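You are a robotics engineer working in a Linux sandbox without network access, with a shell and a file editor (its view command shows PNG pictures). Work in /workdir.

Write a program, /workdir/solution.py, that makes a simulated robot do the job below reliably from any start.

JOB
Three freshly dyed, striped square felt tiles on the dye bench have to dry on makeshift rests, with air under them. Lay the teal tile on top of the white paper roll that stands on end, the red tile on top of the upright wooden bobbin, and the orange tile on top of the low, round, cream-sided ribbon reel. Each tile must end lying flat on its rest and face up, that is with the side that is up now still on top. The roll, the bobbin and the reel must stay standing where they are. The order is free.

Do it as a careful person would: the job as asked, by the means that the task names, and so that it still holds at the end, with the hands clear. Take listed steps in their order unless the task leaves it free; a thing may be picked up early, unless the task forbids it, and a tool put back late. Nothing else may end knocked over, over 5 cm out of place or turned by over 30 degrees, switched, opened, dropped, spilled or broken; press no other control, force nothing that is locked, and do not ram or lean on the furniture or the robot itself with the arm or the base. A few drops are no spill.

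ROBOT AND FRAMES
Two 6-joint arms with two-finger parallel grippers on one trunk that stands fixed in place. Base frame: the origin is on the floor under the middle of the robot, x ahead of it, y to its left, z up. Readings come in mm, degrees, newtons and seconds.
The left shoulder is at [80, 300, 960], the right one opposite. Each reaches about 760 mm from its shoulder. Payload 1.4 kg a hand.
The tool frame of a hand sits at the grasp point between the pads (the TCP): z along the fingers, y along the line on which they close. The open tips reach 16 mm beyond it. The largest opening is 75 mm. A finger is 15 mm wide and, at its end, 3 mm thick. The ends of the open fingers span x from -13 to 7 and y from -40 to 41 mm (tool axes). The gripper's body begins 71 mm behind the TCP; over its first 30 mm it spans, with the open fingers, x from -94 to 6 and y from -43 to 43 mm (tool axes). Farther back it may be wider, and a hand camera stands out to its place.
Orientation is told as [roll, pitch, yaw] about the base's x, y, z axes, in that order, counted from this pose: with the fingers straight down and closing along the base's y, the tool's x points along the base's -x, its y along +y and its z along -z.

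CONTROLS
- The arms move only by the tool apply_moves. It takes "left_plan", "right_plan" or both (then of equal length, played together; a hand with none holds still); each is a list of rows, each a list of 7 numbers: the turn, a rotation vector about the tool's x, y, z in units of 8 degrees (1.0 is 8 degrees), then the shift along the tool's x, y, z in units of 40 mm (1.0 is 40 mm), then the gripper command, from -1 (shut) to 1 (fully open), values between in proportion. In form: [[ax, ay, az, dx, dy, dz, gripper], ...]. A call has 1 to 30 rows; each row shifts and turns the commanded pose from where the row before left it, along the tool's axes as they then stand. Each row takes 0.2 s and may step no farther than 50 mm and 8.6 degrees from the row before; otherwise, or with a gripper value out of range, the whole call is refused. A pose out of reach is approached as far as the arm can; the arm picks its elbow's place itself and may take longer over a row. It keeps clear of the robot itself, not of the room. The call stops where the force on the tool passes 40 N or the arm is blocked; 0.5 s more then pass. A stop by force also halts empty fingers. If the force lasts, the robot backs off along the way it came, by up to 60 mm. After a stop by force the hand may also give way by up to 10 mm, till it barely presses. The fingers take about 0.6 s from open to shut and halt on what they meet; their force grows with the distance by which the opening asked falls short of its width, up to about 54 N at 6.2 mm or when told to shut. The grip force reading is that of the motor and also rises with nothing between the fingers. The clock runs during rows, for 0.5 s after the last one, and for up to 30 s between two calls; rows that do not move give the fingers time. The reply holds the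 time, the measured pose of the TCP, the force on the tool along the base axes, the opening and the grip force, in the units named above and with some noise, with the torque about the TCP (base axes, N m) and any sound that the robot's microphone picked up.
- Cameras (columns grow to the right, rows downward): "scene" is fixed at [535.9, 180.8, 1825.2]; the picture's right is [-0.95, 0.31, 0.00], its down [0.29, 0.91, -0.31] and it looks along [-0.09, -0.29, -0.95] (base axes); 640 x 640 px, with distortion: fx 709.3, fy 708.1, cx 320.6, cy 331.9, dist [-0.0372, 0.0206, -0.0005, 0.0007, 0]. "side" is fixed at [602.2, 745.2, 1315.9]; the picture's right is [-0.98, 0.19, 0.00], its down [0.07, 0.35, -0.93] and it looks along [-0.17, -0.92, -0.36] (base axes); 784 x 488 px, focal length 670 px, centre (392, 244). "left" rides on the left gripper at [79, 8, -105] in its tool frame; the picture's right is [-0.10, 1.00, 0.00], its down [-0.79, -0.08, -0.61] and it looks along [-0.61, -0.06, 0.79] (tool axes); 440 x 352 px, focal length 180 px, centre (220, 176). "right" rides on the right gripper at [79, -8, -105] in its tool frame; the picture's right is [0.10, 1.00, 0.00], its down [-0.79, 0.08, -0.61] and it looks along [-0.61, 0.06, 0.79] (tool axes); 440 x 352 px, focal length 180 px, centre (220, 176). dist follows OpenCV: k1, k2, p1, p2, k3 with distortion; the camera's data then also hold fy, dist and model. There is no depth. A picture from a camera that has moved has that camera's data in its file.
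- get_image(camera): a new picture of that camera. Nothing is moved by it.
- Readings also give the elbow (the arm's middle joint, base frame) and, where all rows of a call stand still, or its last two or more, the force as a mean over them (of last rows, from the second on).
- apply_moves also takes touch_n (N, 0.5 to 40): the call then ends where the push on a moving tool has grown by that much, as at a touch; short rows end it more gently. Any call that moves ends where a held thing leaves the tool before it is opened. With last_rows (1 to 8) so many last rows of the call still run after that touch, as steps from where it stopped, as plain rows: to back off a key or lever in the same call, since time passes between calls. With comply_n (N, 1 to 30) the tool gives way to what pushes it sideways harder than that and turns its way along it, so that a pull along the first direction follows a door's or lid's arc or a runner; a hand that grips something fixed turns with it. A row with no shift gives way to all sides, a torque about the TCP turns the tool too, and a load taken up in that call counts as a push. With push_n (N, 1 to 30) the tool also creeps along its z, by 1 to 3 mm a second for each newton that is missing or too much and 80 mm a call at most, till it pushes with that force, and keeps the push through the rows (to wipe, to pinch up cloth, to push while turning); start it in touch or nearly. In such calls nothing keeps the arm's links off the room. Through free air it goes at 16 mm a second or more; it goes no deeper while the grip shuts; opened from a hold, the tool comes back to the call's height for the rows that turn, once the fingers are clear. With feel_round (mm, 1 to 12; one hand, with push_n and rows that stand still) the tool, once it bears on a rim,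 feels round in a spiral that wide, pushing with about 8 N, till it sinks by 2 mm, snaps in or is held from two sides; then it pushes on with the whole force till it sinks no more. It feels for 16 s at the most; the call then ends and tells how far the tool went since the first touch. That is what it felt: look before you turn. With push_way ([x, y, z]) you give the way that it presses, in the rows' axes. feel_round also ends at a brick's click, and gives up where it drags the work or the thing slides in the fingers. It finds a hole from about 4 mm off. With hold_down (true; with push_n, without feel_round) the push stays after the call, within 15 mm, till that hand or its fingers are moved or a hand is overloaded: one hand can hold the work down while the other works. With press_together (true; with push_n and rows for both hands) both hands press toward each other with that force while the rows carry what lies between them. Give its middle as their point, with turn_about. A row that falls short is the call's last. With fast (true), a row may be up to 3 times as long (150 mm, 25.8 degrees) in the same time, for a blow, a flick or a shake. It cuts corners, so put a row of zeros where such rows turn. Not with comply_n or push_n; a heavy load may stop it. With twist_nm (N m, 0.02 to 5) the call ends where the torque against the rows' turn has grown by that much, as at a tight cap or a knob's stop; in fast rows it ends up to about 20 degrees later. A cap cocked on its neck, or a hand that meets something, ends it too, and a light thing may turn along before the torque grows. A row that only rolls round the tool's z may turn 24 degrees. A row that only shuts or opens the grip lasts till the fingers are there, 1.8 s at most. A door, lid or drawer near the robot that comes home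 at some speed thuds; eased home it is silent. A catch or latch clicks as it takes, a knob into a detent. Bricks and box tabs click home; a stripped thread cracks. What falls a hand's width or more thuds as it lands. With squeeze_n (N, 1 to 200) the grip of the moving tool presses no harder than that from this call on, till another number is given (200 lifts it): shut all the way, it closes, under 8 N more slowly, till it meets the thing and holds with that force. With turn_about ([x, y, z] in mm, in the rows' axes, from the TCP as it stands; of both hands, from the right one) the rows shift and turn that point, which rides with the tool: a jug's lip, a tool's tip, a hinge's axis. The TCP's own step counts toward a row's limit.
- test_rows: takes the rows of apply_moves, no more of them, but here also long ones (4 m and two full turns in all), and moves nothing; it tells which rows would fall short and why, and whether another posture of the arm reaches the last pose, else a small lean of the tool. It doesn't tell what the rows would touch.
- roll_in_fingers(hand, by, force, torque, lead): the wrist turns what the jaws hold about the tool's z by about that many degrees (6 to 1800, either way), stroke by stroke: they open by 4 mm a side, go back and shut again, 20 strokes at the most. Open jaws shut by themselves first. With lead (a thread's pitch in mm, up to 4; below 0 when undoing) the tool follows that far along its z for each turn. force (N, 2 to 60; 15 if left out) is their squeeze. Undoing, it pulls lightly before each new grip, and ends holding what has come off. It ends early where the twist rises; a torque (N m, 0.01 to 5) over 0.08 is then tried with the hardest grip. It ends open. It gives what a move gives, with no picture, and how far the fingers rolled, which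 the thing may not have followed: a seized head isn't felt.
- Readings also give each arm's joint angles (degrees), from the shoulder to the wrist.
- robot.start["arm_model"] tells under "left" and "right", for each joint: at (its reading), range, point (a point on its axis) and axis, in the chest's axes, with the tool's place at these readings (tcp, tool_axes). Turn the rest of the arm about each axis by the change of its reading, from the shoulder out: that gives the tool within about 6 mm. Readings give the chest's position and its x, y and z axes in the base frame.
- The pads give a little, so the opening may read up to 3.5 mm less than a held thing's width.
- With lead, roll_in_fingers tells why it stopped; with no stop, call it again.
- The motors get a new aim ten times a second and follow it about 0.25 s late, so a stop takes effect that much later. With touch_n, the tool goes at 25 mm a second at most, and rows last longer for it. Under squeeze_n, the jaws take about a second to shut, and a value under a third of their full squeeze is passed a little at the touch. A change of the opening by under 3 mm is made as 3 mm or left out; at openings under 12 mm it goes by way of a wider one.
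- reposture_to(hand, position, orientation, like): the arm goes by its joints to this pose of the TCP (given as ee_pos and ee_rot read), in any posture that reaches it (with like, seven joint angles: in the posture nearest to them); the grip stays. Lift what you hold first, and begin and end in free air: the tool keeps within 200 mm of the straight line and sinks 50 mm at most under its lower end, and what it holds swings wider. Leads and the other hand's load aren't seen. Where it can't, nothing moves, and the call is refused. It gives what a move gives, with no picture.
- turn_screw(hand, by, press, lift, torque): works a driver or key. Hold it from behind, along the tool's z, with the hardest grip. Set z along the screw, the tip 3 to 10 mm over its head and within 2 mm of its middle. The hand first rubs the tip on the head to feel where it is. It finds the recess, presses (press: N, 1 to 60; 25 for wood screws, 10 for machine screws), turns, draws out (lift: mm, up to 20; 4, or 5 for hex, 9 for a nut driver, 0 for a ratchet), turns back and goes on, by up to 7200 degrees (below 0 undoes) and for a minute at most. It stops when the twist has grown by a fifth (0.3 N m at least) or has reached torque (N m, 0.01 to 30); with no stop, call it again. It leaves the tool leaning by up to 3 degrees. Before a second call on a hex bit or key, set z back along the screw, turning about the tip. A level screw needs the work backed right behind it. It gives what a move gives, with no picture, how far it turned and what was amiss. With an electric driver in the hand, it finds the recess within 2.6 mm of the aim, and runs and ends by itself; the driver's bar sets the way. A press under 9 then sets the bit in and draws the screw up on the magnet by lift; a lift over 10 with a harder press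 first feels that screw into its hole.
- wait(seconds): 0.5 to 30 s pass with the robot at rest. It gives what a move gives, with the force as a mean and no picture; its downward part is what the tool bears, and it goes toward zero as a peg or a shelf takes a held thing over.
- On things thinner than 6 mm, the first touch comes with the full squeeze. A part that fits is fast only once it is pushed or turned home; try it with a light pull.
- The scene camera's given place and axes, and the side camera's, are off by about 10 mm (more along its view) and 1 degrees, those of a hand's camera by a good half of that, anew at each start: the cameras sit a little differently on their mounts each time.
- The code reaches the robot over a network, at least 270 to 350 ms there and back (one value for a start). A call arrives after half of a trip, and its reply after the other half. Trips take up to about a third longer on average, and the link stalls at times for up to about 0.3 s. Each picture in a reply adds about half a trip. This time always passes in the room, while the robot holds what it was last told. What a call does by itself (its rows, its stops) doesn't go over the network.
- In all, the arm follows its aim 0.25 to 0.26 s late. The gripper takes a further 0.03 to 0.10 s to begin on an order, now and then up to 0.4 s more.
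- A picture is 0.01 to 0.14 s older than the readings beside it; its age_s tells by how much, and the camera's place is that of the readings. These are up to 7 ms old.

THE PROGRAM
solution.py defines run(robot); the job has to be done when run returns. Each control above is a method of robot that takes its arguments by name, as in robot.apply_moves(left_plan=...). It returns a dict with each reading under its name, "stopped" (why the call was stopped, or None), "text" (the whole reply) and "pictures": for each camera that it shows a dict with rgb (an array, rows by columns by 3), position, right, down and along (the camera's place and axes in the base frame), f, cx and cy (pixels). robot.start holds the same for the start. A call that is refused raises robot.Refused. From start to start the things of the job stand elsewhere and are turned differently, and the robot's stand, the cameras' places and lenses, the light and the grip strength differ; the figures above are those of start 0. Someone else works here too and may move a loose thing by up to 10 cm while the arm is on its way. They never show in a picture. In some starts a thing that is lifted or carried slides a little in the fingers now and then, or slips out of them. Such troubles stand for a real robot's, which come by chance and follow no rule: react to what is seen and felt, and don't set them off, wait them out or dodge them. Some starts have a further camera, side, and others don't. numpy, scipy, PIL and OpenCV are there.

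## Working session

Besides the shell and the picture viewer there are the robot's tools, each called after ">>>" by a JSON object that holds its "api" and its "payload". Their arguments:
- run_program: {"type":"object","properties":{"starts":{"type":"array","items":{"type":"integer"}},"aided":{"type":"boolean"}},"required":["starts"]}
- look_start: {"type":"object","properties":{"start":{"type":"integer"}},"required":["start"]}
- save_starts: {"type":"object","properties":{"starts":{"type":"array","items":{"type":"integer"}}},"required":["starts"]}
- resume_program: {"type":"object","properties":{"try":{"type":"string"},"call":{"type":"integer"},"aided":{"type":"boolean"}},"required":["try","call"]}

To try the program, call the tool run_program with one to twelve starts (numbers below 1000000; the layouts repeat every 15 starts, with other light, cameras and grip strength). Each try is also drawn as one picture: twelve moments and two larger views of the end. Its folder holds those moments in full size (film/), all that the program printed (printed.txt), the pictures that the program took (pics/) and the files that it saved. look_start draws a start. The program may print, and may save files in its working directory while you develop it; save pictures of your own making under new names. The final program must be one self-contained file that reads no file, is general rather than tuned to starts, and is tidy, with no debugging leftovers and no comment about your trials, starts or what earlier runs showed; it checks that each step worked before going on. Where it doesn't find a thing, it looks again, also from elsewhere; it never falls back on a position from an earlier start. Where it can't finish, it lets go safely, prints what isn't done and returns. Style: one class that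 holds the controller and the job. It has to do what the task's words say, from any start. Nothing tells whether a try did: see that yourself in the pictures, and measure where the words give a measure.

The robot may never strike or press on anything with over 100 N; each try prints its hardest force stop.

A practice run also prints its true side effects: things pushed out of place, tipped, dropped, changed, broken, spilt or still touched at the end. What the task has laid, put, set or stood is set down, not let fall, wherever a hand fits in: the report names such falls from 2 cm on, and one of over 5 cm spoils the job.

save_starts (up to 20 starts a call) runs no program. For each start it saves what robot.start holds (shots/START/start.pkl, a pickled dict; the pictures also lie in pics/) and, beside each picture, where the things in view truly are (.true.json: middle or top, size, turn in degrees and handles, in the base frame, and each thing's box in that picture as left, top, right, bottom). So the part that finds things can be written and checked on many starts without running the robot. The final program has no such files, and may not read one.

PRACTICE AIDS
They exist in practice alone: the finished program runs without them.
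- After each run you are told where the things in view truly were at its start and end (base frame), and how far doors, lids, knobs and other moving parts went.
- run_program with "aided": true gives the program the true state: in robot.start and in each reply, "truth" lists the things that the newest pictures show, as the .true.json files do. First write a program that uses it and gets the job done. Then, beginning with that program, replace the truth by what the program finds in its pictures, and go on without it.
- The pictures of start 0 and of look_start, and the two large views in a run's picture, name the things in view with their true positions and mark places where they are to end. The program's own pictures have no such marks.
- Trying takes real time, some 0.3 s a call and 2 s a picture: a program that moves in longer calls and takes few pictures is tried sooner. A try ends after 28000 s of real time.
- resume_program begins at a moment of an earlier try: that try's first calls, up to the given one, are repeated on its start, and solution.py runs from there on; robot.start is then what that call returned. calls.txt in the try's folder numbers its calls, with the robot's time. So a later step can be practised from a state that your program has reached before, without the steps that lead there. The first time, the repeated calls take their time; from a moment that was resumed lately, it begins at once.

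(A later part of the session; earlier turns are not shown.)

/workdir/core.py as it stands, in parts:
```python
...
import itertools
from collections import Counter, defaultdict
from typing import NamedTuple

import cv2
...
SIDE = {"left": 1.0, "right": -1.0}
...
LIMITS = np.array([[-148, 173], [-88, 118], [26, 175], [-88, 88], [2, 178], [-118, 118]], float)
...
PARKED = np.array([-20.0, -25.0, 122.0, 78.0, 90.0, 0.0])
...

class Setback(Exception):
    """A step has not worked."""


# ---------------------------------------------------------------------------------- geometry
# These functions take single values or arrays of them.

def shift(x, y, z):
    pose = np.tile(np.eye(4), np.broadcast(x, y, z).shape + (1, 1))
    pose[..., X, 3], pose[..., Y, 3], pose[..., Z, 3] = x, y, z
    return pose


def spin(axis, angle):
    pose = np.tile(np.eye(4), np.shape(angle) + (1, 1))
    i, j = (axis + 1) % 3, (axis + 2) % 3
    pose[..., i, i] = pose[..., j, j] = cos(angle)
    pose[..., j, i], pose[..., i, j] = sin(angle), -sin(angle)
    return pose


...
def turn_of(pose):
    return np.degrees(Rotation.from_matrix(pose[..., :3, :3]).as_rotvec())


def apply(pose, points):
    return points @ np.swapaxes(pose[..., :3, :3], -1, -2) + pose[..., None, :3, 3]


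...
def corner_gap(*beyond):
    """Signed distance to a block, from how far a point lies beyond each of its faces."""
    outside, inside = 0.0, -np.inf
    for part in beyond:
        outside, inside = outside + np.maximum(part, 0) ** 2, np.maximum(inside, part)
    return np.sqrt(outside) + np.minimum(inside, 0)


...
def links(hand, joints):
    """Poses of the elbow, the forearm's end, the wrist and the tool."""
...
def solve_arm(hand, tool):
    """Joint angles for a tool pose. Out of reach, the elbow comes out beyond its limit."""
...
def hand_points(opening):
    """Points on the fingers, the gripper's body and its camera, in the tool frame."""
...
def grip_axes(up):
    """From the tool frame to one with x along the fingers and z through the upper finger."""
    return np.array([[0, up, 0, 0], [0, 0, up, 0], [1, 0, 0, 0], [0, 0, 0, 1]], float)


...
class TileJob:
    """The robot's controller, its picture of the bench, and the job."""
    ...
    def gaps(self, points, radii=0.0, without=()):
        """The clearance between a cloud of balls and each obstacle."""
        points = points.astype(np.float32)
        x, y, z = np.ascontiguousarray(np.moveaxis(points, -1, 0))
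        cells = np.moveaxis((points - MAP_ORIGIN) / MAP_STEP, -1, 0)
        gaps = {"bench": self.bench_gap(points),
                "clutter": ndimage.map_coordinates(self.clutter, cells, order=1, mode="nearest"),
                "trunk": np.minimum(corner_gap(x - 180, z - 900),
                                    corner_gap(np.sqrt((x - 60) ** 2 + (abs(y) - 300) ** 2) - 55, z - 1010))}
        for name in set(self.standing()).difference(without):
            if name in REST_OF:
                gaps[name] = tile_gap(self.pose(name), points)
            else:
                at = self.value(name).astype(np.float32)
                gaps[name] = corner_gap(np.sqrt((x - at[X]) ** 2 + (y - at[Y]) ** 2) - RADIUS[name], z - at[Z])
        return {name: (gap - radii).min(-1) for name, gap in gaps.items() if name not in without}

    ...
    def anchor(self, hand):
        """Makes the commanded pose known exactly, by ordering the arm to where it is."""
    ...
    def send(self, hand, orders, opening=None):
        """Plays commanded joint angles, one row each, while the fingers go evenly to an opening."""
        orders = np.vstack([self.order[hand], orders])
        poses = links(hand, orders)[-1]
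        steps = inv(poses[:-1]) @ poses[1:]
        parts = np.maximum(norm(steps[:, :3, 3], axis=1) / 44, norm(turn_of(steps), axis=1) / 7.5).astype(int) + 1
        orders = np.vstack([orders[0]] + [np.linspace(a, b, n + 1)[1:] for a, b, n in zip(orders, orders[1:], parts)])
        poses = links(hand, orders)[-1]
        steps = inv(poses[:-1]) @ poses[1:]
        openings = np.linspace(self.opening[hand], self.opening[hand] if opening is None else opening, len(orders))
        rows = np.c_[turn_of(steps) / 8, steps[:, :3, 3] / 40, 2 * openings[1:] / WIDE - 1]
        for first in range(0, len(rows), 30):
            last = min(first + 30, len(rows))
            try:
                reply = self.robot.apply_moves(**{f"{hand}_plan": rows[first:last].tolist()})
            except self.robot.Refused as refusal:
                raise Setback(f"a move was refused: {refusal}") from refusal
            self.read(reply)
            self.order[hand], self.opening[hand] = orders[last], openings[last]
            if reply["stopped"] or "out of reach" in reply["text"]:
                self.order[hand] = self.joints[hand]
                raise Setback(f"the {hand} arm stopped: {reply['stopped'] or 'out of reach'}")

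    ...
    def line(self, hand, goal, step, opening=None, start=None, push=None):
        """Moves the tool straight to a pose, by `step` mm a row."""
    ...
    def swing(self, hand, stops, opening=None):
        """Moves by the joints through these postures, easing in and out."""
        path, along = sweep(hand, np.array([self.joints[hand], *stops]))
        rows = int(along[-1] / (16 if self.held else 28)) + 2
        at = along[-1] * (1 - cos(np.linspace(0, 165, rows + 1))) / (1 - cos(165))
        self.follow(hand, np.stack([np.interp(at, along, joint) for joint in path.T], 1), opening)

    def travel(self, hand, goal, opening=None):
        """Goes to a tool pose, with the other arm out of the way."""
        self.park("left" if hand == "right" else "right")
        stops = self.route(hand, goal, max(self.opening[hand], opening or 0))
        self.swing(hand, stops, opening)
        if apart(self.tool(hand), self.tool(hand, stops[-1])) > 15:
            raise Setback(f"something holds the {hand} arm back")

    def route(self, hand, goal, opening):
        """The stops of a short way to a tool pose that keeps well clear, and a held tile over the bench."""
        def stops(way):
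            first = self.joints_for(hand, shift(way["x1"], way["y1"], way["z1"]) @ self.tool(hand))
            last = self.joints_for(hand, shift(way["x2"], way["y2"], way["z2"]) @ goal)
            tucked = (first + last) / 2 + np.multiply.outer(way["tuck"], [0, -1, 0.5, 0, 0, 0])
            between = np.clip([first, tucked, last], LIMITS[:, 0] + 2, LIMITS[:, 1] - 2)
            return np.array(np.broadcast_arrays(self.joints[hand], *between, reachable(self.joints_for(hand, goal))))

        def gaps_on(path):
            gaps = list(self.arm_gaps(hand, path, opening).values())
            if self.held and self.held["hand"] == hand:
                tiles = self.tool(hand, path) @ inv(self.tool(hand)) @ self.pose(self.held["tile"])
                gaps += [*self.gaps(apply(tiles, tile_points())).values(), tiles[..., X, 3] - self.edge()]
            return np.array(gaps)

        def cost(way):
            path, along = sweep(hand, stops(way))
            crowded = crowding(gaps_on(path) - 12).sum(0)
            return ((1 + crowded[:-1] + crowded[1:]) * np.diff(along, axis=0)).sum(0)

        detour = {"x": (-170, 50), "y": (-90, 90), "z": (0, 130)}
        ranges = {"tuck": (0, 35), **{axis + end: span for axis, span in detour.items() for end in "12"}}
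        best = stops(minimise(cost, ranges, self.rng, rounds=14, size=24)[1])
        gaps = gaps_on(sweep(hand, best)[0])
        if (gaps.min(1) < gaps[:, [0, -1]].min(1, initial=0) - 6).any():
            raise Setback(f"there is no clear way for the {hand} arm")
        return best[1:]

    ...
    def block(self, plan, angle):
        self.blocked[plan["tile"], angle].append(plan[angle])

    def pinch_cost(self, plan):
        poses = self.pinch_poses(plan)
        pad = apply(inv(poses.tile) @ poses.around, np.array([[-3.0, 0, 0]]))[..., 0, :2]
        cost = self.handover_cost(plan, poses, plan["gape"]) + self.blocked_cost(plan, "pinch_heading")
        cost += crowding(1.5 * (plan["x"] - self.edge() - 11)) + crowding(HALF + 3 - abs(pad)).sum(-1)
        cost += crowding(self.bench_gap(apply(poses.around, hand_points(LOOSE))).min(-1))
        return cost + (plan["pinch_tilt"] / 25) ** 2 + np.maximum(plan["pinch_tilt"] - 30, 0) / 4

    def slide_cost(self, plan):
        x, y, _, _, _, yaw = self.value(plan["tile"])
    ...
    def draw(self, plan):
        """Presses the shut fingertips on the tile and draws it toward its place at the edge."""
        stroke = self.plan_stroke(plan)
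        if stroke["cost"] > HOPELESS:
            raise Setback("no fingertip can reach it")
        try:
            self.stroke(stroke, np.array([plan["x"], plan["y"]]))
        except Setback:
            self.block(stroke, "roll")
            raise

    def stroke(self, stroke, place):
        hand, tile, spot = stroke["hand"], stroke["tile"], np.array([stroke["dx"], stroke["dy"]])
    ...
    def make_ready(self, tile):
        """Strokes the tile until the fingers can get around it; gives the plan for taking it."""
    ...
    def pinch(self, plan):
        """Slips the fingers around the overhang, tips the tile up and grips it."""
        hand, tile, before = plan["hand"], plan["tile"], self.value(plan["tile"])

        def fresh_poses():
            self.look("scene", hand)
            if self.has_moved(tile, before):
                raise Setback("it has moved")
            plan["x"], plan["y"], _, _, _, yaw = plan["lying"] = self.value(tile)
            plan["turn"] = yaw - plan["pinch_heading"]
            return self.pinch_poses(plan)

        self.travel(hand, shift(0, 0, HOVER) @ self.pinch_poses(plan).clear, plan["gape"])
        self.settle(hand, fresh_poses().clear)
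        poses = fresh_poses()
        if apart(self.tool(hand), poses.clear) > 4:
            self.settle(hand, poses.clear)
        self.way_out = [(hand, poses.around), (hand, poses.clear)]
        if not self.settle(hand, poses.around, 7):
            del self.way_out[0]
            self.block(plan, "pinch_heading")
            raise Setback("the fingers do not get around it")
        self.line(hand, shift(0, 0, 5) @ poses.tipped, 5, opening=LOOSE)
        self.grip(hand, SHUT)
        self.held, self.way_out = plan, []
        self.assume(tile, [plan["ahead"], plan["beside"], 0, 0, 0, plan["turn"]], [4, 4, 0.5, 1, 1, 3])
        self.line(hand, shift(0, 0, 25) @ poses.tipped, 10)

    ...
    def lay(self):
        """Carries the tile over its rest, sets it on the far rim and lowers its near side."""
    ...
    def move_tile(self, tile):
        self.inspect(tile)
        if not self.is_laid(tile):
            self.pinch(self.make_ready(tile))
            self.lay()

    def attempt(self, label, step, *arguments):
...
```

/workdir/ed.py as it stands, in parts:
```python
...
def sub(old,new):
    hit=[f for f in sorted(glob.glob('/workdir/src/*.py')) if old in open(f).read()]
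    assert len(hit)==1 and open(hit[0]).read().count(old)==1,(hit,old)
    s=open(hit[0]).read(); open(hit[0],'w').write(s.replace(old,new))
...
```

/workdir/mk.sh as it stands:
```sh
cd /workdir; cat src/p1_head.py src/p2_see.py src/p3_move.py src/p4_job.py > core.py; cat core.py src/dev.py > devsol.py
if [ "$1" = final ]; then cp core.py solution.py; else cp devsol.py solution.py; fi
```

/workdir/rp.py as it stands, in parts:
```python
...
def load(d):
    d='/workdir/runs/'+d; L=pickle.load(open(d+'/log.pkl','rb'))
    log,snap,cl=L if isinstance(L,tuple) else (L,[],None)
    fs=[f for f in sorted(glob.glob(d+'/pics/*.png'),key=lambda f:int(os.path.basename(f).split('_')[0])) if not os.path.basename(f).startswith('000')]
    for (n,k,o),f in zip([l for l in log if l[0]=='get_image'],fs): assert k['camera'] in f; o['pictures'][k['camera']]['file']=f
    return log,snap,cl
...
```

>>> {"api": "run_program", "payload": {"starts": [8], "aided": true}}

```text
start 8: the program ran to its end; ended at 295 s after 906 calls; force stops 0; side effects: none; picture: runs/022_start8/film.png
truly, at the start (base frame, mm): felted coaster middle [439.0, -290.0, 883.0], turned -71.0 degrees; spare till roll middle [633.0, -178.0, 905.0], turned -108.0 degrees; felted coaster middle [479.0, -73.0, 883.0], turned 51.0 degrees; wooden bobbin middle [596.0, -25.0, 915.0], turned 178.0 degrees; felted coaster middle [392.0, 259.0, 883.0], turned -179.0 degrees; ribbon reel middle [641.0, 102.0, 893.0], turned 45.0 degrees; sponge middle [420.0, -550.0, 896.0]; wool skein middle [410.0, 450.0, 900.0], turned 90.0 degrees; wool skein middle [475.0, 450.0, 900.0], turned 90.0 degrees; indigo vat start key middle [556.0, 275.0, 929.0], slid to -0.0 (shut 0.0, open 6.0);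 dye bench undyed drawer middle [530.0, 300.0, 743.0], slid to 0.0 (shut 0.0, open 328.0); indigo vat power switch middle [555.0, 470.0, 929.0], turned to -12.0 degrees (shut -12.0, open 12.0); dye bench indigo drawer middle [530.0, 300.0, 618.0], slid to 0.0 (shut 0.0, open 328.0); drying cabinet door middle [537.0, -425.0, 1093.0], turned to 0.0 degrees (shut 0.0, open 105.0); indigo vat middle [670.0, 370.0, 965.0], turned -90.0 degrees; indigo vat lid middle [699.0, 370.0, 1057.0], turned to -0.0 degrees (shut 0.0, open 95.0)
truly, at the end (base frame, mm): felted coaster middle [439.0, -290.0, 883.0], turned -71.0 degrees; spare till roll middle [633.0, -178.0, 905.0], turned -108.0 degrees; felted coaster middle [479.0, -73.0, 883.0], turned 51.0 degrees; wooden bobbin middle [596.0, -25.0, 915.0], turned 178.0 degrees; felted coaster middle [392.0, 259.0, 883.0], turned -179.0 degrees; ribbon reel middle [641.0, 102.0, 893.0], turned 45.0 degrees; wool skein middle [410.0, 450.0, 900.0], turned 90.0 degrees; wool skein middle [475.0, 450.0, 900.0], turned 90.0 degrees; sponge middle [420.0, -550.0, 896.0]; drying cabinet door middle [537.0, -425.0, 1093.0], turned to 0.0 degrees (shut 0.0, open 105.0); indigo vat start key middle [556.0, 275.0, 929.0], slid to -0.0 (shut 0.0, open 6.0); indigo vat power switch middle [555.0, 470.0, 929.0], turned to -12.0 degrees (shut -12.0, open 12.0); dye bench undyed drawer middle [530.0, 300.0, 743.0], slid to 0.0 (shut 0.0, open 328.0)
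truly, parts that move: indigo vat start key slides from 0 (shut) to 6 (open) mm: -0 at the start, -0 to -0 on the way, -0 at the end; dye bench undyed drawer slides from 0 (shut) to 328 (open) mm: 0 at the start, 0 to 0 on the way, 0 at the end; indigo vat power switch turns from -12 (shut) to 12 (open) degrees: -12 at the start, -12 to -12 on the way, -12 at the end; dye bench indigo drawer slides from 0 (shut) to 328 (open) mm: 0 at the start, 0 to 0 on the way, 0 at the end; drying cabinet door turns from 0 (shut) to 105 (open) degrees: 0 at the start, 0 to 0 on the way, 0 at the end; indigo vat lid turns from 0 (shut) to 95 (open) degrees: -0 at the start, -0 to -0 on the way, -0 at the end
```

```bash
cd /workdir && cat > x3.py <<'EOF'
import pickle, re, numpy as np
from core import *
np.set_printoptions(precision=0, suppress=True, linewidth=200)
T = pickle.load(open('runs/022_start8/tests.pkl','rb'))
print(Counter(re.sub(r'-?\d+\.?\d*','#',t[3])[:160] for t in T).most_common(8))
bad = np.array(["body" in t[3] or 'short' in t[3] for t in T]); g = np.array([t[2] for t in T])
for lo,hi in ((-15,-10),(-10,-5),(-5,0),(0,5),(5,10),(10,15),(15,20),(20,30),(30,40),(40,400)):
    m=(g>=lo)&(g<hi); print(lo,hi,m.sum(),bad[m].sum())
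for t,b in zip(T,bad):
    if b and t[2]>4:
        hand,q=t[:2]; el, fo, wr, tool = links(hand, q)
        P = np.concatenate([apply(tool, hand_points(55)), apply(wr, np.array([[0, 0, 0], [-55, 0, 0]])), apply(fo, np.array([[0, 0, 0]])), apply(el, np.array([[0, 0, 0], [-55, 0, 70], [-60, 0, 130], [-60, 0, 190]]))])
        r = np.r_[np.zeros(len(P)-7), [40]*7]; x,y,z = P.T
        g1 = corner_gap(x-180, z-900)-r; g2 = corner_gap(np.hypot(x-60, abs(y)-300)-55, z-1010)-r
        print(hand[0], q, f'g1 {g1.min():.0f}', g1.argmin()-len(P), P[g1.argmin()], f'g2 {g2.min():.0f}', g2.argmin()-len(P), P[g2.argmin()], re.findall(r'short by (\S+) mm and (\S+)', t[3]), 'body' in t[3])
EOF
python x3.py | head -90
```

```text
[('every row is in reach', 723), ("right hand would fall short: row # (row #: the arm would meet the robot's body; short by # mm and # degrees; another posture of the arm reaches the last pose)", 42), ('left hand would fall short: row # (row #: joint # at its end (# is at the shoulder); short by # mm and # degrees; another posture of the arm reaches the last po', 31), ("left hand would fall short: row # (row #: the arm would meet the robot's body; short by # mm and # degrees; another posture of the arm reaches the last pose)", 31), ('right hand would fall short: row # (row #: joint # at its end (# is at the shoulder); short by # mm and # degrees; another posture of the arm reaches the last p', 20), ("left hand would fall short: row # (row #: the arm would meet the robot's body; short by # mm and # degrees; no clear posture reaches the last pose from here; it", 13), ('right hand would fall short: row # (row #: the arm would meet the other arm; short by # mm and # degrees; no clear posture reaches the last pose from here; it d', 12), ("right hand would fall short: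 row # (row #: the arm would meet the robot's body; short by # mm and # degrees; no clear posture reaches the last pose from here; i", 11)]
-15 -10 50 23
-10 -5 47 19
-5 0 57 22
0 5 67 18
5 10 68 21
10 15 78 15
15 20 85 14
20 30 172 17
30 40 178 17
40 400 98 11
l [ 65.  58.  84. -48.  69. -92.] g1 36 -5 [ 245. -100.  941.] g2 117 -41 [ 232. -290.  979.] [('322.0', '79.0')] False
l [ 73.  44.  78. -13.  74. -95.] g1 64 -42 [ 158. -285.  964.] g2 44 -44 [ 158. -292.  987.] [('370.0', '89.0')] False
r [ 62.  -0. 169. -40. 149. -56.] g1 10 -7 [ 147. -137.  950.] g2 32 -5 [ 120. -188.  996.] [('145.0', '82.0')] True
r [ 68. -23. 160.  -6. 159. -51.] g1 56 -37 [ 185. -188.  956.] g2 34 -8 [ 146. -278.  989.] [('85.0', '56.0')] True
r [ 63. -30. 165. -11.  93. -88.] g1 7 -57 [175. -76. 907.] g2 28 -5 [ 107. -208. 1058.] [('222.0', '124.0')] True
r [ 60. -17. 171. -52.  90. -90.] g1 27 -41 [155. -32. 927.] g2 11 -5 [ 112. -209. 1019.] [('240.0', '124.0')] True
r [  43.  -42.  168.    0.   57. -111.] g1 13 -57 [ 169. -113.  913.] g2 17 -5 [ 117. -247. 1062.] [('92.0', '55.0')] False
r [ 71.  71.  50.  -6.  74. -97.] g1 17 -21 [197. 327. 892.] g2 81 -20 [196. 299. 921.] [('422.0', '93.0')] False
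r [ 41.  21. 153. -71.  63. -96.] g1 35 -5 [ 209. -169.  969.] g2 99 -1 [ 205. -172. 1023.] [('307.0', '132.0')] True
l [ 72. -17. 169. -24. 165. -53.] g1 23 -39 [172. 196. 923.] g2 17 -5 [  93.  195. 1024.] [('105.0', '75.0')] True
l [ 80.  76.  45. -27. 141. -87.] g1 6 -7 [ 159. -282.  946.] g2 6 -7 [ 159. -282.  946.] [('62.0', '13.0')] False
l [-70. -28. 140.  69.  31.  -0.] g1 72 -73 [196. 350. 970.] g2 27 -10 [ 103.  304. 1037.] [('4.0', '7.0')] True
r [ 53. -46. 168.   3.  92. -89.] g1 8 -57 [ 186. -130.  905.] g2 16 -5 [ 103. -244. 1064.] [('169.0', '111.0')] True
l [ 32.  13. 171. -79.  77. -93.] g1 27 -7 [224. 196. 950.] g2 28 -5 [164. 234. 969.] [('228.0', '117.0')] True
r [ 80.  77.  36. -15. 130. -85.] g1 21 -25 [187. 373. 920.] g2 11 -7 [165. 290. 971.] [('15.0', '3.0')] False
l [ 73.  67.  47. -10.  84. -91.] g1 32 -42 [ 202. -364.  924.] g2 78 -20 [ 191. -318.  990.] [('416.0', '96.0')] False
r [ 74.  55.  65.  11. 116. 111.] g1 22 -39 [196. 274. 916.] g2 16 -9 [122. 335. 957.] [('53.0', '4.0')] False
l [ 69.  29. 129. -67.  69. -90.] g1 35 -42 [ 147. -162.  935.] g2 108 -44 [ 147. -162.  959.] [('454.0', '138.0')] False
l [-20.  16. 137.  67.  14. -41.] g1 37 -10 [143. 295. 937.] g2 8 -8 [122. 312. 940.] [('71.0', '35.0')] True
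l [ 55.  -2. 162. -52.  73. -95.] g1 7 -42 [170.  11. 907.] g2 57 -1 [ 138.  191. 1066.] [('288.0', '136.0')] True
l [ 53. -35. 159.  -2.  77. -98.] g1 40 -58 [186.  81. 939.] g2 52 -5 [ 122.  217. 1088.] [('211.0', '123.0')] True
l [  56.  -20.  149.    8.   77. -104.] g1 23 -58 [186.  63. 922.] g2 98 -5 [ 148.  168. 1102.] [('147.0', '78.0')] False
r [  58.   27.  115.  -17.   65. -107.] g1 41 -41 [221. 113. 889.] g2 155 -42 [223. 168. 978.] [('263.0', '80.0')] False
r [ 58. -37. 167. -18.  85. -92.] g1 40 -45 [169. -81. 940.] g2 21 -5 [ 107. -225. 1061.] [('218.0', '124.0')] True
r [ 79.  38.  91. -12.  91. -90.] g1 28 -57 [169. 265. 928.] g2 15 -44 [ 129.  292. 1001.] [('365.0', '99.0')] False
r [ 80.  71.  43. -16. 116. -87.] g1 32 -41 [191. 400. 930.] g2 12 -7 [165. 282. 996.] [('10.0', '2.0')] False
l [-41.   2. 164. -31.  15.  45.] g1 15 -7 [208. 429. 947.] g2 30 -8 [145. 295. 922.] [('55.0', '31.0')] True
l [ 60.  43. 122. -64.  71. -93.] g1 11 -5 [221.  20. 931.] g2 157 -41 [ 230. -174.  949.] [('248.0', '76.0')] False
r [  62.   48.   78.  -14.   66. -100.] g1 78 -41 [255. 251. 922.] g2 142 -42 [ 256.  287. 1021.] [('338.0', '84.0')] False
l [ 39.  15. 171. -83.  76. -93.] g1 18 -7 [211. 177. 949.] g2 28 -5 [156. 222. 965.] [('250.0', '126.0')] True
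r [ 68.  -0. 161. -59.  82. -92.] g1 19 -45 [152.  14. 919.] g2 58 -1 [ 111. -173. 1063.] [('157.0', '68.0')] False
l [ 85.  24. 140. -62. 173. 102.] g1 21 -38 [182. -74. 921.] g2 92 -8 [ 123. -167.  947.] [('99.0', '24.0')] False
r [ 90. -16. 163. -30. 168. -63.] g1 41 -49 [ 173. -101.  941.] g2 32 -8 [ 123. -240.  982.] [('117.0', '67.0')] True
l [ 77.  64.  46.  47. 140. -29.] g1 34 -27 [ 214. -275.  897.] g2 43 -6 [ 195. -272.  998.] [('18.0', '4.0')] False
r [ 58. -16. 172. -47. 125. -79.] g1 33 -25 [190. -85. 931.] g2 8 -5 [ 114. -213. 1015.] [('158.0', '88.0')] True
l [ 76.  50.  58.  22.  87. -93.] g1 40 -58 [ 191. -288.  939.] g2 30 -22 [ 143. -283.  989.] [('406.0', '102.0')] False
r [ 58.  39. 120. -65.  63. -92.] g1 39 -5 [236. -20. 956.] g2 163 -4 [ 160. -141. 1164.] [('227.0', '69.0')] False
l [ 33.   6. 143.  45. 147.  16.] g1 25 -11 [137. 274. 925.] g2 8 -9 [114. 266. 935.] [('63.0', '36.0')] True
l [  65.   37.   93.    5.   72. -107.] g1 18 -42 [ 198. -164.  889.] g2 98 -41 [ 198. -236.  966.] [('326.0', '89.0')] False
r [ 26. -24. 166.   4. 160. -37.] g1 26 -37 [ 194. -309.  922.] g2 8 -8 [ 103. -346.  956.] [('45.0', '42.0')] True
l [ 67.   0. 173. -70. 138. -80.] g1 17 -27 [180.  63. 917.] g2 16 -5 [104. 198. 988.] [('164.0', '89.0')] True
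l [ 62. -11. 167. -38. 148. -66.] g1 38 -27 [210.  83. 924.] g2 29 -5 [ 119.  191. 1020.] [('115.0', '67.0')] True
l [ 69. -20. 171. -50. 117. -85.] g1 36 -42 [166.  31. 936.] g2 6 -5 [  95.  207. 1022.] [('194.0', '102.0')] True
l [  52.    4.  138.   -3.   67. -114.] g1 11 -42 [191.  25. 895.] g2 138 -1 [ 185.  142. 1112.] [('185.0', '76.0')] False
r [  67.   49.   71.   14.   74. -105.] g1 28 -41 [208. 225. 889.] g2 95 -42 [210. 296. 966.] [('372.0', '94.0')] False
r [ 31.  -7. 161.  -2. 159. -29.] g1 25 -10 [ 154. -325.  925.] g2 16 -8 [ 128. -323.  931.] [('68.0', '48.0')] True
r [-35.   5. 171. -84.   6.  87.] g1 42 -5 [ 157. -369.  982.] g2 21 -9 [ 135. -287.  959.] [('46.0', '30.0')] True
r [ 73.  56.  68. -25.  82. -91.] g1 35 -41 [186. 339. 935.] g2 62 -20 [176. 287. 996.] [('383.0', '91.0')] False
r [ 76. -48. 167.   1. 122. -73.] g1 38 -57 [ 166. -102.  938.] g2 24 -5 [  76. -235. 1072.] [('165.0', '103.0')] True
l [  3.   1. 156.   5.  22.  19.] g1 13 -10 [134. 233. 913.] g2 19 -8 [115. 250. 920.] [('135.0', '41.0')] True
l [ 33.  18. 172. -74. 152. 112.] g1 7 -7 [216. 200. 929.] g2 24 -5 [160. 236. 960.] [('48.0', '25.0')] False
r [  69.   45.   64.   31.   77. -104.] g1 50 -41 [192. 213. 949.] g2 81 -42 [ 195.  291. 1019.] [('367.0', '95.0')] False
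r [ 59.   7. 157. -61.  84. -91.] g1 9 -41 [182.  29. 909.] g2 77 -1 [ 143. -160. 1056.] [('295.0', '126.0')] True
l [ 33.   4. 166. -72.  44. -95.] g1 37 -42 [212.  67. 919.] g2 44 -1 [ 170.  230. 1047.] [('265.0', '138.0')] False
l [ 70.  61.  72. -39.  77. -91.] g1 25 -42 [ 205. -332.  905.] g2 84 -20 [ 197. -274.  961.] [('361.0', '86.0')] False
r [  47.    0.  155.  -26.   68. -106.] g1 6 -25 [185. -79. 903.] g2 82 -1 [ 167. -187. 1078.] [('152.0', '74.0')] False
r [ 78.  66.  61. -34. 111.  91.] g1 23 -39 [181. 342. 923.] g2 14 -9 [ 83. 365. 949.] [('116.0', '13.0')] False
l [ 66.  62.  55.  -5.  80. -94.] g1 81 -27 [ 253. -281.  934.] g2 137 -20 [ 251. -279.  982.] [('393.0', '96.0')] False
l [ 50. -15. 166. -46.  89. -90.] g1 37 -42 [207.  44. 925.] g2 30 -5 [ 139.  206. 1028.] [('211.0', '107.0')] True
l [ 69.  36. 123. -68.  72. -90.] g1 8 -42 [ 157. -183.  908.] g2 96 -41 [ 158. -185. 1013.] [('245.0', '73.0')] False
l [  67.   15.  108.   18.   77. -105.] g1 51 -58 [205. -96. 944.] g2 118 -41 [ 164. -162. 1021.] [('269.0', '89.0')] False
r [ 71. -15. 152.   8. 139. -44.] g1 13 -41 [187. -45. 911.] g2 67 -8 [ 169. -245.  981.] [('131.0', '68.0')] True
r [  46.    5.  136.    4.   70. -115.] g1 37 -41 [217. -49. 890.] g2 146 -1 [ 205. -150. 1116.] [('178.0', '81.0')] False
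l [ 43.  -5. 164. -19. 146. -45.] g1 18 -11 [188. 306. 916.] g2 46 -5 [ 164.  205. 1015.] [('97.0', '55.0')] True
l [ 72. -32. 156.  22. 135. -44.] g1 24 -58 [189. 127. 922.] g2 43 -9 [157. 286. 998.] [('112.0', '72.0')] True
l [ 25. -17. 165.  -4. 158. -38.] g1 29 -39 [207. 305. 911.] g2 16 -9 [117. 343. 946.] [('54.0', '43.0')] True
l [-53.  -9. 136.  68.  35. -18.] g1 43 -65 [196. 356. 940.] g2 5 -8 [  85.  340. 1015.] [('10.0', '11.0')] True
r [  51.    1.  124.   14.   75. -107.] g1 66 -41 [216.  -7. 956.] g2 174 -4 [  75. -282. 1224.] [('195.0', '86.0')] False
l [ 69.  61.  76. -39.  72. -92.] g1 25 -27 [ 205. -271.  888.] g2 89 -22 [ 204. -292.  915.] [('357.0', '84.0')] False
l [ 63. -51. 169.  15. 134. -57.] g1 12 -42 [178. 136. 912.] g2 15 -5 [  87.  247. 1065.] [('100.0', '81.0')] True
l [  52.   -8.  146.  -26.   64. -100.] g1 64 -42 [188.  -4. 964.] g2 109 -1 [ 156.  179. 1121.] [('312.0', '133.0')] False
r [ 73.  31. 105. -11.  88. -91.] g1 6 -41 [150. 190. 906.] g2 61 -42 [164. 247. 993.] [('324.0', '98.0')] False
r [ 77.  37.  93.  -7.  86. -93.] g1 5 -57 [174. 240. 905.] g2 22 -42 [135. 286. 997.] [('358.0', '97.0')] False
l [ 70.  43.  96. -26.  86. -92.] g1 8 -28 [ 188. -228.  901.] g2 87 -21 [ 191. -246.  957.] [('343.0', '96.0')] False
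l [ 70.  10. 124. -12.  83. -95.] g1 45 -58 [ 192. -112.  943.] g2 119 -41 [ 156. -158. 1036.] [('255.0', '88.0')] False
r [ 77. -23. 162.  -9. 132. -60.] g1 4 -57 [182. -77. 903.] g2 42 -5 [  88. -180. 1055.] [('178.0', '96.0')] True
r [ 60.  34. 122. -59.  72. -92.] g1 49 -25 [226. 119. 917.] g2 163 -4 [ 145. -155. 1178.] [('238.0', '76.0')] False
r [  -3.   19.  172.  -85.   14. -106.] g1 18 -5 [ 178. -307.  958.] g2 23 -5 [ 178. -307.  958.] [('194.0', '143.0')] True
r [ 74.  80.  38. -22.  93.  90.] g1 5 -11 [124. 369. 905.] g2 14 -9 [100. 356. 908.] [('127.0', '13.0')] False
```

```bash
cd /workdir && cat > x2_tail.py <<'EOF'


def run(robot):
    import pickle
    job = TileJob(robot); rng = np.random.default_rng(1); out = []
    for hand in SIDE:
        job.line(hand, shift(-15, 0, 110) @ job.tool(hand), 30); job.anchor(hand); job.swing(hand, [PARKED], 55)
    def gap(hand, q):
        el, fo, wr, tool = links(hand, q)
        P = np.concatenate([apply(tool, hand_points(55)), apply(wr, np.array([[0, 0, 0], [-55, 0, 0]])), apply(fo, np.array([[0, 0, 0]])), apply(el, np.array([[0, 0, 0], [-55, 0, 70], [-60, 0, 130], [-60, 0, 190]]))], -2)
        r = np.r_[np.zeros(P.shape[-2] - 7), [40] * 7]; x, y, z = np.moveaxis(P, -1, 0)
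        return np.minimum((corner_gap(x - 180, z - 900) - r).min(-1), (corner_gap(np.hypot(x - 60, abs(y) - 300) - 55, z - 1010) - r).min(-1))
    while len(out) < 700:
        hand = rng.choice(list(SIDE)); up = rng.choice([1, -1])
        tool = shift(rng.uniform(200, 300), SIDE[hand] * rng.uniform(-100, 480), rng.uniform(875, 960)) @ spin(Z, rng.uniform(-85, 85)) @ spin(Y, rng.uniform(0, 45)) @ grip_axes(up).T
        way = shift(np.arange(88, -1, -4.0), 0, 0) @ tool
        q = solve_arm(hand, way)
        if (q < LIMITS[:, 0] + 2).any() or (q > LIMITS[:, 1] - 2).any() or abs(np.diff(q, axis=0)).max() > 10: continue
        g = gap(hand, q)
        if g[-1] > 5 and rng.random() > 0.1 or g[0] < 35: continue
        q = np.r_[np.linspace(job.order[hand], q[0], 8)[:-1], q]
        if gap(hand, q[:8]).min() < 30: continue
        poses = links(hand, q)[-1]; steps = inv(poses[:-1]) @ poses[1:]
        rows = np.c_[turn_of(steps) / 8, steps[:, :3, 3] / 40, np.full(len(steps), 2 * 55 / 75 - 1)]
        try: text = robot.test_rows(**{f"{hand}_plan": rows.tolist()})["text"]
        except robot.Refused as e: text = 'REFUSED ' + str(e)
        out.append((str(hand), q, text))
    pickle.dump(out, open('tests.pkl', 'wb'))
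EOF
cat core.py x2_tail.py > solution.py
```

```text
(no output)
```

>>> {"api": "run_program", "payload": {"starts": [8], "aided": true}}

```text
start 8: the program ran to its end; ended at 237 s after 706 calls; force stops 0; side effects: none; picture: runs/023_start8/film.png
truly, at the start (base frame, mm): felted coaster middle [439.0, -290.0, 883.0], turned -71.0 degrees; spare till roll middle [633.0, -178.0, 905.0], turned -108.0 degrees; felted coaster middle [479.0, -73.0, 883.0], turned 51.0 degrees; wooden bobbin middle [596.0, -25.0, 915.0], turned 178.0 degrees; felted coaster middle [392.0, 259.0, 883.0], turned -179.0 degrees; ribbon reel middle [641.0, 102.0, 893.0], turned 45.0 degrees; sponge middle [420.0, -550.0, 896.0]; wool skein middle [410.0, 450.0, 900.0], turned 90.0 degrees; wool skein middle [475.0, 450.0, 900.0], turned 90.0 degrees; indigo vat start key middle [556.0, 275.0, 929.0], slid to -0.0 (shut 0.0, open 6.0); dye bench undyed drawer middle [530.0, 300.0, 743.0], slid to 0.0 (shut 0.0, open 328.0); indigo vat power switch middle [555.0, 470.0, 929.0], turned to -12.0 degrees (shut -12.0, open 12.0); dye bench indigo drawer middle [530.0, 300.0, 618.0], slid to 0.0 (shut 0.0, open 328.0); drying cabinet door middle [537.0, -425.0, 1093.0], turned to 0.0 degrees (shut 0.0, open 105.0); indigo vat middle [670.0, 370.0, 965.0], turned -90.0 degrees; indigo vat lid middle [699.0, 370.0, 1057.0], turned to -0.0 degrees (shut 0.0, open 95.0)
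truly, at the end (base frame, mm): felted coaster middle [439.0, -290.0, 883.0], turned -71.0 degrees; spare till roll middle [633.0, -178.0, 905.0], turned -108.0 degrees; felted coaster middle [479.0, -73.0, 883.0], turned 51.0 degrees; wooden bobbin middle [596.0, -25.0, 915.0], turned 178.0 degrees; felted coaster middle [392.0, 259.0, 883.0], turned -179.0 degrees; ribbon reel middle [641.0, 102.0, 893.0], turned 45.0 degrees; wool skein middle [410.0, 450.0, 900.0], turned 90.0 degrees; wool skein middle [475.0, 450.0, 900.0], turned 90.0 degrees; sponge middle [420.0, -550.0, 896.0]; drying cabinet door middle [537.0, -425.0, 1093.0], turned to 0.0 degrees (shut 0.0, open 105.0); indigo vat start key middle [556.0, 275.0, 929.0], slid to -0.0 (shut 0.0, open 6.0); indigo vat power switch middle [555.0, 470.0, 929.0], turned to -12.0 degrees (shut -12.0, open 12.0); dye bench undyed drawer middle [530.0, 300.0, 743.0], slid to 0.0 (shut 0.0, open 328.0)
truly, parts that move: indigo vat start key slides from 0 (shut) to 6 (open) mm: -0 at the start, -0 to -0 on the way, -0 at the end; dye bench undyed drawer slides from 0 (shut) to 328 (open) mm: 0 at the start, 0 to 0 on the way, 0 at the end; indigo vat power switch turns from -12 (shut) to 12 (open) degrees: -12 at the start, -12 to -12 on the way, -12 at the end; dye bench indigo drawer slides from 0 (shut) to 328 (open) mm: 0 at the start, 0 to 0 on the way, 0 at the end; drying cabinet door turns from 0 (shut) to 105 (open) degrees: 0 at the start, 0 to 0 on the way, 0 at the end; indigo vat lid turns from 0 (shut) to 95 (open) degrees: -0 at the start, -0 to -0 on the way, -0 at the end
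```

```bash
cd /workdir && cat > x3.py <<'EOF'
import pickle, re, numpy as np
from core import *
np.set_printoptions(precision=0, suppress=True, linewidth=200)
T = pickle.load(open('runs/023_start8/tests.pkl','rb'))
print([t[2][:300] for t in T if 'short' in t[2]][:2])
def pts(hand,q):
    el, fo, wr, tool = links(hand, q)
    P = np.concatenate([apply(tool, hand_points(55)), apply(wr, np.array([[0, 0, 0], [-55, 0, 0]])), apply(fo, np.array([[0, 0, 0]])), apply(el, np.array([[0, 0, 0], [-55, 0, 70], [-60, 0, 130], [-60, 0, 190]]))])
    return P, np.r_[np.zeros(len(P)-7), [40]*7]
B=defaultdict(list); free=[]
for hand,q,text in T:
    m=re.search(r'\(row (\d+): ([^;]*)',text)
    k=int(m[1]) if m else len(q)-1
    P,r=pts(hand,q[k]); x,y,z=P.T
    g1 = corner_gap(x-180, z-900)-r; g2 = corner_gap(np.hypot(x-60, abs(y)-300)-55, z-1010)-r
    g,w=(g1,'plat') if g1.min()<g2.min() else (g2,'foot')
    if m: B[m[2][-12:],w,int(g.argmin()-len(P))].append((g.min(),k,P[g.argmin()]))
    else: free.append((round(g.min()),w,int(g.argmin()-len(P))))
for k in sorted(B): print(k,len(B[k]),np.percentile([b[0] for b in B[k]],[0,25,50,75,100]), max(B[k],key=lambda b:b[0])[1:])
print(len(free),sorted(free)[:30])
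EOF
python x3.py | head -90
```

```text
["right hand would fall short: row 22, 23, 24, 25, 26, 27, 28, 29 (row 22: the arm would meet the robot's body; short by 3.0 mm and 0.0 degrees; no clear posture reaches the last pose from here; it does with the tool turned by [-24.0, 6.0, -17.0] degrees about the base axes)", "right hand would fall short: row 26, 27, 28, 29 (row 26: the arm would meet the robot's body; short by 3.0 mm and 0.0 degrees; no clear posture reaches the last pose from here; it does with the tool turned by [-7.0, 2.0, -13.0] degrees about the base axes)"]
("robot's body", 'foot', -11) 3 [-3. -3. -3.  2.  8.] (26, array([  90.,  245., 1012.]))
("robot's body", 'foot', -10) 2 [3. 3. 4. 4. 5.] (28, array([ 108.,  284., 1015.]))
("robot's body", 'foot', -9) 37 [-14.  -3.   1.   9.  18.] (22, array([ 95., 236., 991.]))
("robot's body", 'foot', -8) 50 [-17.  -2.   3.   8.  17.] (25, array([ 118., -332., 1023.]))
("robot's body", 'plat', -66) 2 [-2.  0.  3.  5.  7.] (27, array([181., 230., 907.]))
("robot's body", 'plat', -54) 1 [2. 2. 2. 2. 2.] (22, array([179., 191., 902.]))
("robot's body", 'plat', -53) 2 [-15. -14. -13. -13. -12.] (26, array([ 168., -189.,  881.]))
("robot's body", 'plat', -40) 2 [-6. -3. -0.  3.  6.] (22, array([186., 202., 894.]))
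("robot's body", 'plat', -39) 2 [-0.  2.  4.  6.  8.] (23, array([187., 206., 905.]))
("robot's body", 'plat', -38) 1 [3. 3. 3. 3. 3.] (23, array([ 183., -194.,  897.]))
("robot's body", 'plat', -37) 1 [9. 9. 9. 9. 9.] (20, array([ 185., -201.,  907.]))
("robot's body", 'plat', -28) 1 [-26. -26. -26. -26. -26.] (28, array([154., -47., 873.]))
("robot's body", 'plat', -27) 1 [-23. -23. -23. -23. -23.] (26, array([157.,  66., 866.]))
("robot's body", 'plat', -26) 2 [-26. -26. -25. -25. -24.] (25, array([156.,  50., 871.]))
593 [(-31, 'plat', -41), (-29, 'plat', -42), (-28, 'plat', -41), (-27, 'plat', -41), (-27, 'plat', -9), (-27, 'plat', -8), (-27, 'plat', -6), (-27, 'plat', -6), (-26, 'plat', -53), (-26, 'plat', -41), (-24, 'plat', -41), (-23, 'plat', -54), (-23, 'plat', -42), (-22, 'plat', -42), (-22, 'plat', -41), (-21, 'plat', -54), (-21, 'plat', -42), (-21, 'plat', -42), (-21, 'plat', -26), (-20, 'plat', -66), (-20, 'plat', -53), (-20, 'plat', -42), (-20, 'plat', -42), (-20, 'plat', -41), (-20, 'plat', -25), (-20, 'plat', -6), (-19, 'plat', -66), (-19, 'plat', -54), (-19, 'plat', -53), (-19, 'plat', -42)]
```

```bash
cd /workdir && cp -r src src_021 && cat ed.py && cat pl.py && cat > e.py <<'EOF'
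from ed import *
sub('''class Setback(Exception):
    """A step has not worked."""
''','''class Setback(Exception):
    """A step has not worked."""


class Obstructed(Setback):
    """Something is in the arm's way."""
''')
sub('''from collections import Counter, defaultdict
''','''from collections import Counter, defaultdict
from contextlib import contextmanager
''')
sub('''(abs(y) - 300) ** 2) - 55, z - 1010))}''','''(abs(y) - 300) ** 2) - 75, z - 1015))}''')
sub('''raise Setback(f"the {hand} arm stopped''','''raise Obstructed(f"the {hand} arm stopped''')
sub('''raise Setback(f"something holds''','''raise Obstructed(f"something holds''')
sub('''raise Setback(f"there is no clear way''','''raise Obstructed(f"there is no clear way''')
sub('''        self.blocked[plan["tile"], angle].append(plan[angle])
''','''        self.blocked[plan["tile"], angle].append(plan[angle])

    @contextmanager
    def blaming(self, plan, angle):
        """If the arm is obstructed meanwhile, later plans avoid this value of the angle."""
        try:
            yield
        except Obstructed:
            self.block(plan, angle)
            raise
''')
sub('''        try:
            self.stroke(stroke, np.array([plan["x"], plan["y"]]))
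        except Setback:
            self.block(stroke, "roll")
            raise
''','''        with self.blaming(stroke, "roll"):
            self.stroke(stroke, np.array([plan["x"], plan["y"]]))
''')
sub('''            self.block(plan, "pinch_heading")
            raise Setback("the fingers do not get around it")''','''            raise Obstructed("the fingers do not get around it")''')
sub('''            self.pinch(self.make_ready(tile))
            self.lay()
''','''            plan = self.make_ready(tile)
            with self.blaming(plan, "pinch_heading"):
                self.pinch(plan)
            with self.blaming(plan, "lay_heading"):
                self.lay()
''')
EOF
python e.py && sh mk.sh && awk 'length>120{print FILENAME": "FNR": "length": "$0}' core.py; wc core.py; grep -h "^PLAN" runs/021_start{25,26,38,40,41}/dbg.txt | awk '{print $2,$3,$4,$5,$6,$10,$11,$(NF-1)}'
```

```text
import glob,re
def sub(old,new):
    hit=[f for f in sorted(glob.glob('/workdir/src/*.py')) if old in open(f).read()]
    assert len(hit)==1 and open(hit[0]).read().count(old)==1,(hit,old)
    s=open(hit[0]).read(); open(hit[0],'w').write(s.replace(old,new))
def fn(name,new):
    "replace a function or method in the p*.py files"
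    n=0
    for f in sorted(glob.glob('/workdir/src/p*.py')):
        L=open(f).read().split('\n'); ind=len(new)-len(new.lstrip(' ')) if new else 4
        for i,l in enumerate(L):
            if l.startswith(' '*ind+'def '+name+'('):
                j=i+1
                while j<len(L) and (not L[j].strip() or L[j].startswith(' '*(ind+1))): j+=1
                while not L[j-1].strip(): j-=1
                L[i:j+(not new)]=new.rstrip('\n').split('\n') if new else []; open(f,'w').write('\n'.join(L)); n+=1; break
    assert n==1,(name,n)
from rp import *
import devsol
def G(d,lim=9): return {k[:5]:round(float(v)) for k,v in d.items() if v<lim}
def explain(j,p):
    h,t=p['hand'],p['tile']; P=j.pinch_poses(p); L=j.lay_poses(p)
    print(fmt({k:(round(v) if isinstance(v,float) else v) for k,v in p.items() if k!='lying'}),'| pinch',round(float(j.pinch_cost(p))),'lay',round(float(j.lay_cost(p))))
    for n,tool,w in (('Pa',P.around,p['gape']),('Pc',P.clear,p['gape']),('La',L.around,p['release']),('Lc',L.clear,p['release'])):
        q=j.joints_for(h,tool); print('  ',n,q.astype(int),G(j.arm_gaps(h,q,w,[t])),end='')
    print(G(j.gaps(apply(L.tile,tile_points()),without=(t,REST_OF[t]))))
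if __name__=='__main__':
    run=load(sys.argv[1]); j,h=at(run,int(sys.argv[2]),TileJob); j.blocked=defaultdict(list)
    for t in sys.argv[3:]:
        for g in itertools.product(SIDE,(1,-1)):
            p=j.make_plan(t,True,[g])
            if p['cost']<200: explain(j,p)
core.py: 916: 121:         cost = self.pose_cost(hand, poses.around, opening, without) + self.pose_cost(hand, poses.clear, opening, without)
 1329  8295 68854 core.py
orange right 1 x=357.0 y=249.6 pinch_heading=47.3 pinch_tilt=37.8 cost=19.1
orange right 1 x=355.9 y=250.8 pinch_heading=46.8 pinch_tilt=39.4 cost=19.3
teal left -1 x=355.0 y=-127.6 pinch_heading=-42.3 pinch_tilt=30.0 cost=11.5
teal left -1 x=353.3 y=-128.9 pinch_heading=-42.6 pinch_tilt=30.0 cost=11.4
red left -1 x=348.8 y=-10.6 pinch_heading=-44.2 pinch_tilt=33.4 cost=13.1
red left -1 x=347.6 y=-10.7 pinch_heading=-43.0 pinch_tilt=31.6 cost=12.8
orange left -1 x=351.2 y=197.5 pinch_heading=-42.5 pinch_tilt=30.1 cost=18.3
orange left -1 x=350.4 y=195.9 pinch_heading=-42.6 pinch_tilt=29.9 cost=17.1
teal left 1 x=362.3 y=-279.9 pinch_heading=-85.0 pinch_tilt=23.0 cost=9.4
teal left 1 x=361.4 y=-282.0 pinch_heading=-85.0 pinch_tilt=22.5 cost=9.6
red left -1 x=358.1 y=-26.9 pinch_heading=-42.6 pinch_tilt=29.9 cost=9.0
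red left -1 x=358.6 y=-26.2 pinch_heading=-40.9 pinch_tilt=29.9 cost=9.1
orange left 1 x=352.0 y=258.3 pinch_heading=41.5 pinch_tilt=30.0 cost=17.6
orange left 1 x=350.2 y=259.2 pinch_heading=42.5 pinch_tilt=30.1 cost=17.3
teal right 1 x=360.7 y=-289.2 pinch_heading=36.4 pinch_tilt=27.2 cost=13.1
teal right 1 x=358.1 y=-290.9 pinch_heading=36.5 pinch_tilt=28.5 cost=13.0
teal right 1 x=356.4 y=-334.2 pinch_heading=41.9 pinch_tilt=29.6 cost=13.2
teal right 1 x=356.1 y=-290.3 pinch_heading=37.2 pinch_tilt=29.8 cost=13.4
teal right 1 x=355.5 y=-336.5 pinch_heading=42.0 pinch_tilt=29.8 cost=13.2
teal right 1 x=356.1 y=-290.2 pinch_heading=37.3 pinch_tilt=29.9 cost=13.4
red left -1 x=355.5 y=-73.6 pinch_heading=-43.2 pinch_tilt=30.9 cost=9.8
red left -1 x=353.7 y=-75.3 pinch_heading=-45.3 pinch_tilt=35.8 cost=10.1
teal left -1 x=352.9 y=-291.7 pinch_heading=-45.8 pinch_tilt=35.8 cost=13.2
teal left -1 x=355.2 y=-290.2 pinch_heading=-45.1 pinch_tilt=34.8 cost=13.1
orange right 1 x=359.9 y=247.1 pinch_heading=45.0 pinch_tilt=30.2 cost=18.1
orange right 1 x=362.1 y=243.8 pinch_heading=42.7 pinch_tilt=30.2 cost=18.0
teal right -1 x=356.0 y=-130.6 pinch_heading=-42.4 pinch_tilt=30.1 cost=10.0
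teal right -1 x=355.8 y=-131.3 pinch_heading=-42.4 pinch_tilt=30.0 cost=10.1
red left -1 x=352.4 y=-25.3 pinch_heading=-41.7 pinch_tilt=30.2 cost=11.6
red left -1 x=352.4 y=-24.6 pinch_heading=-35.8 pinch_tilt=28.2 cost=11.6
orange left -1 x=351.2 y=199.2 pinch_heading=-42.4 pinch_tilt=30.0 cost=18.3
orange left -1 x=352.9 y=195.7 pinch_heading=-42.7 pinch_tilt=30.1 cost=16.6
teal right -1 x=357.5 y=-278.3 pinch_heading=-42.6 pinch_tilt=29.3 cost=9.1
teal right -1 x=355.2 y=-280.5 pinch_heading=-42.5 pinch_tilt=29.8 cost=8.8
red left -1 x=356.4 y=-29.9 pinch_heading=-42.2 pinch_tilt=30.1 cost=9.3
red left -1 x=356.8 y=-30.5 pinch_heading=-41.5 pinch_tilt=30.0 cost=9.3
```

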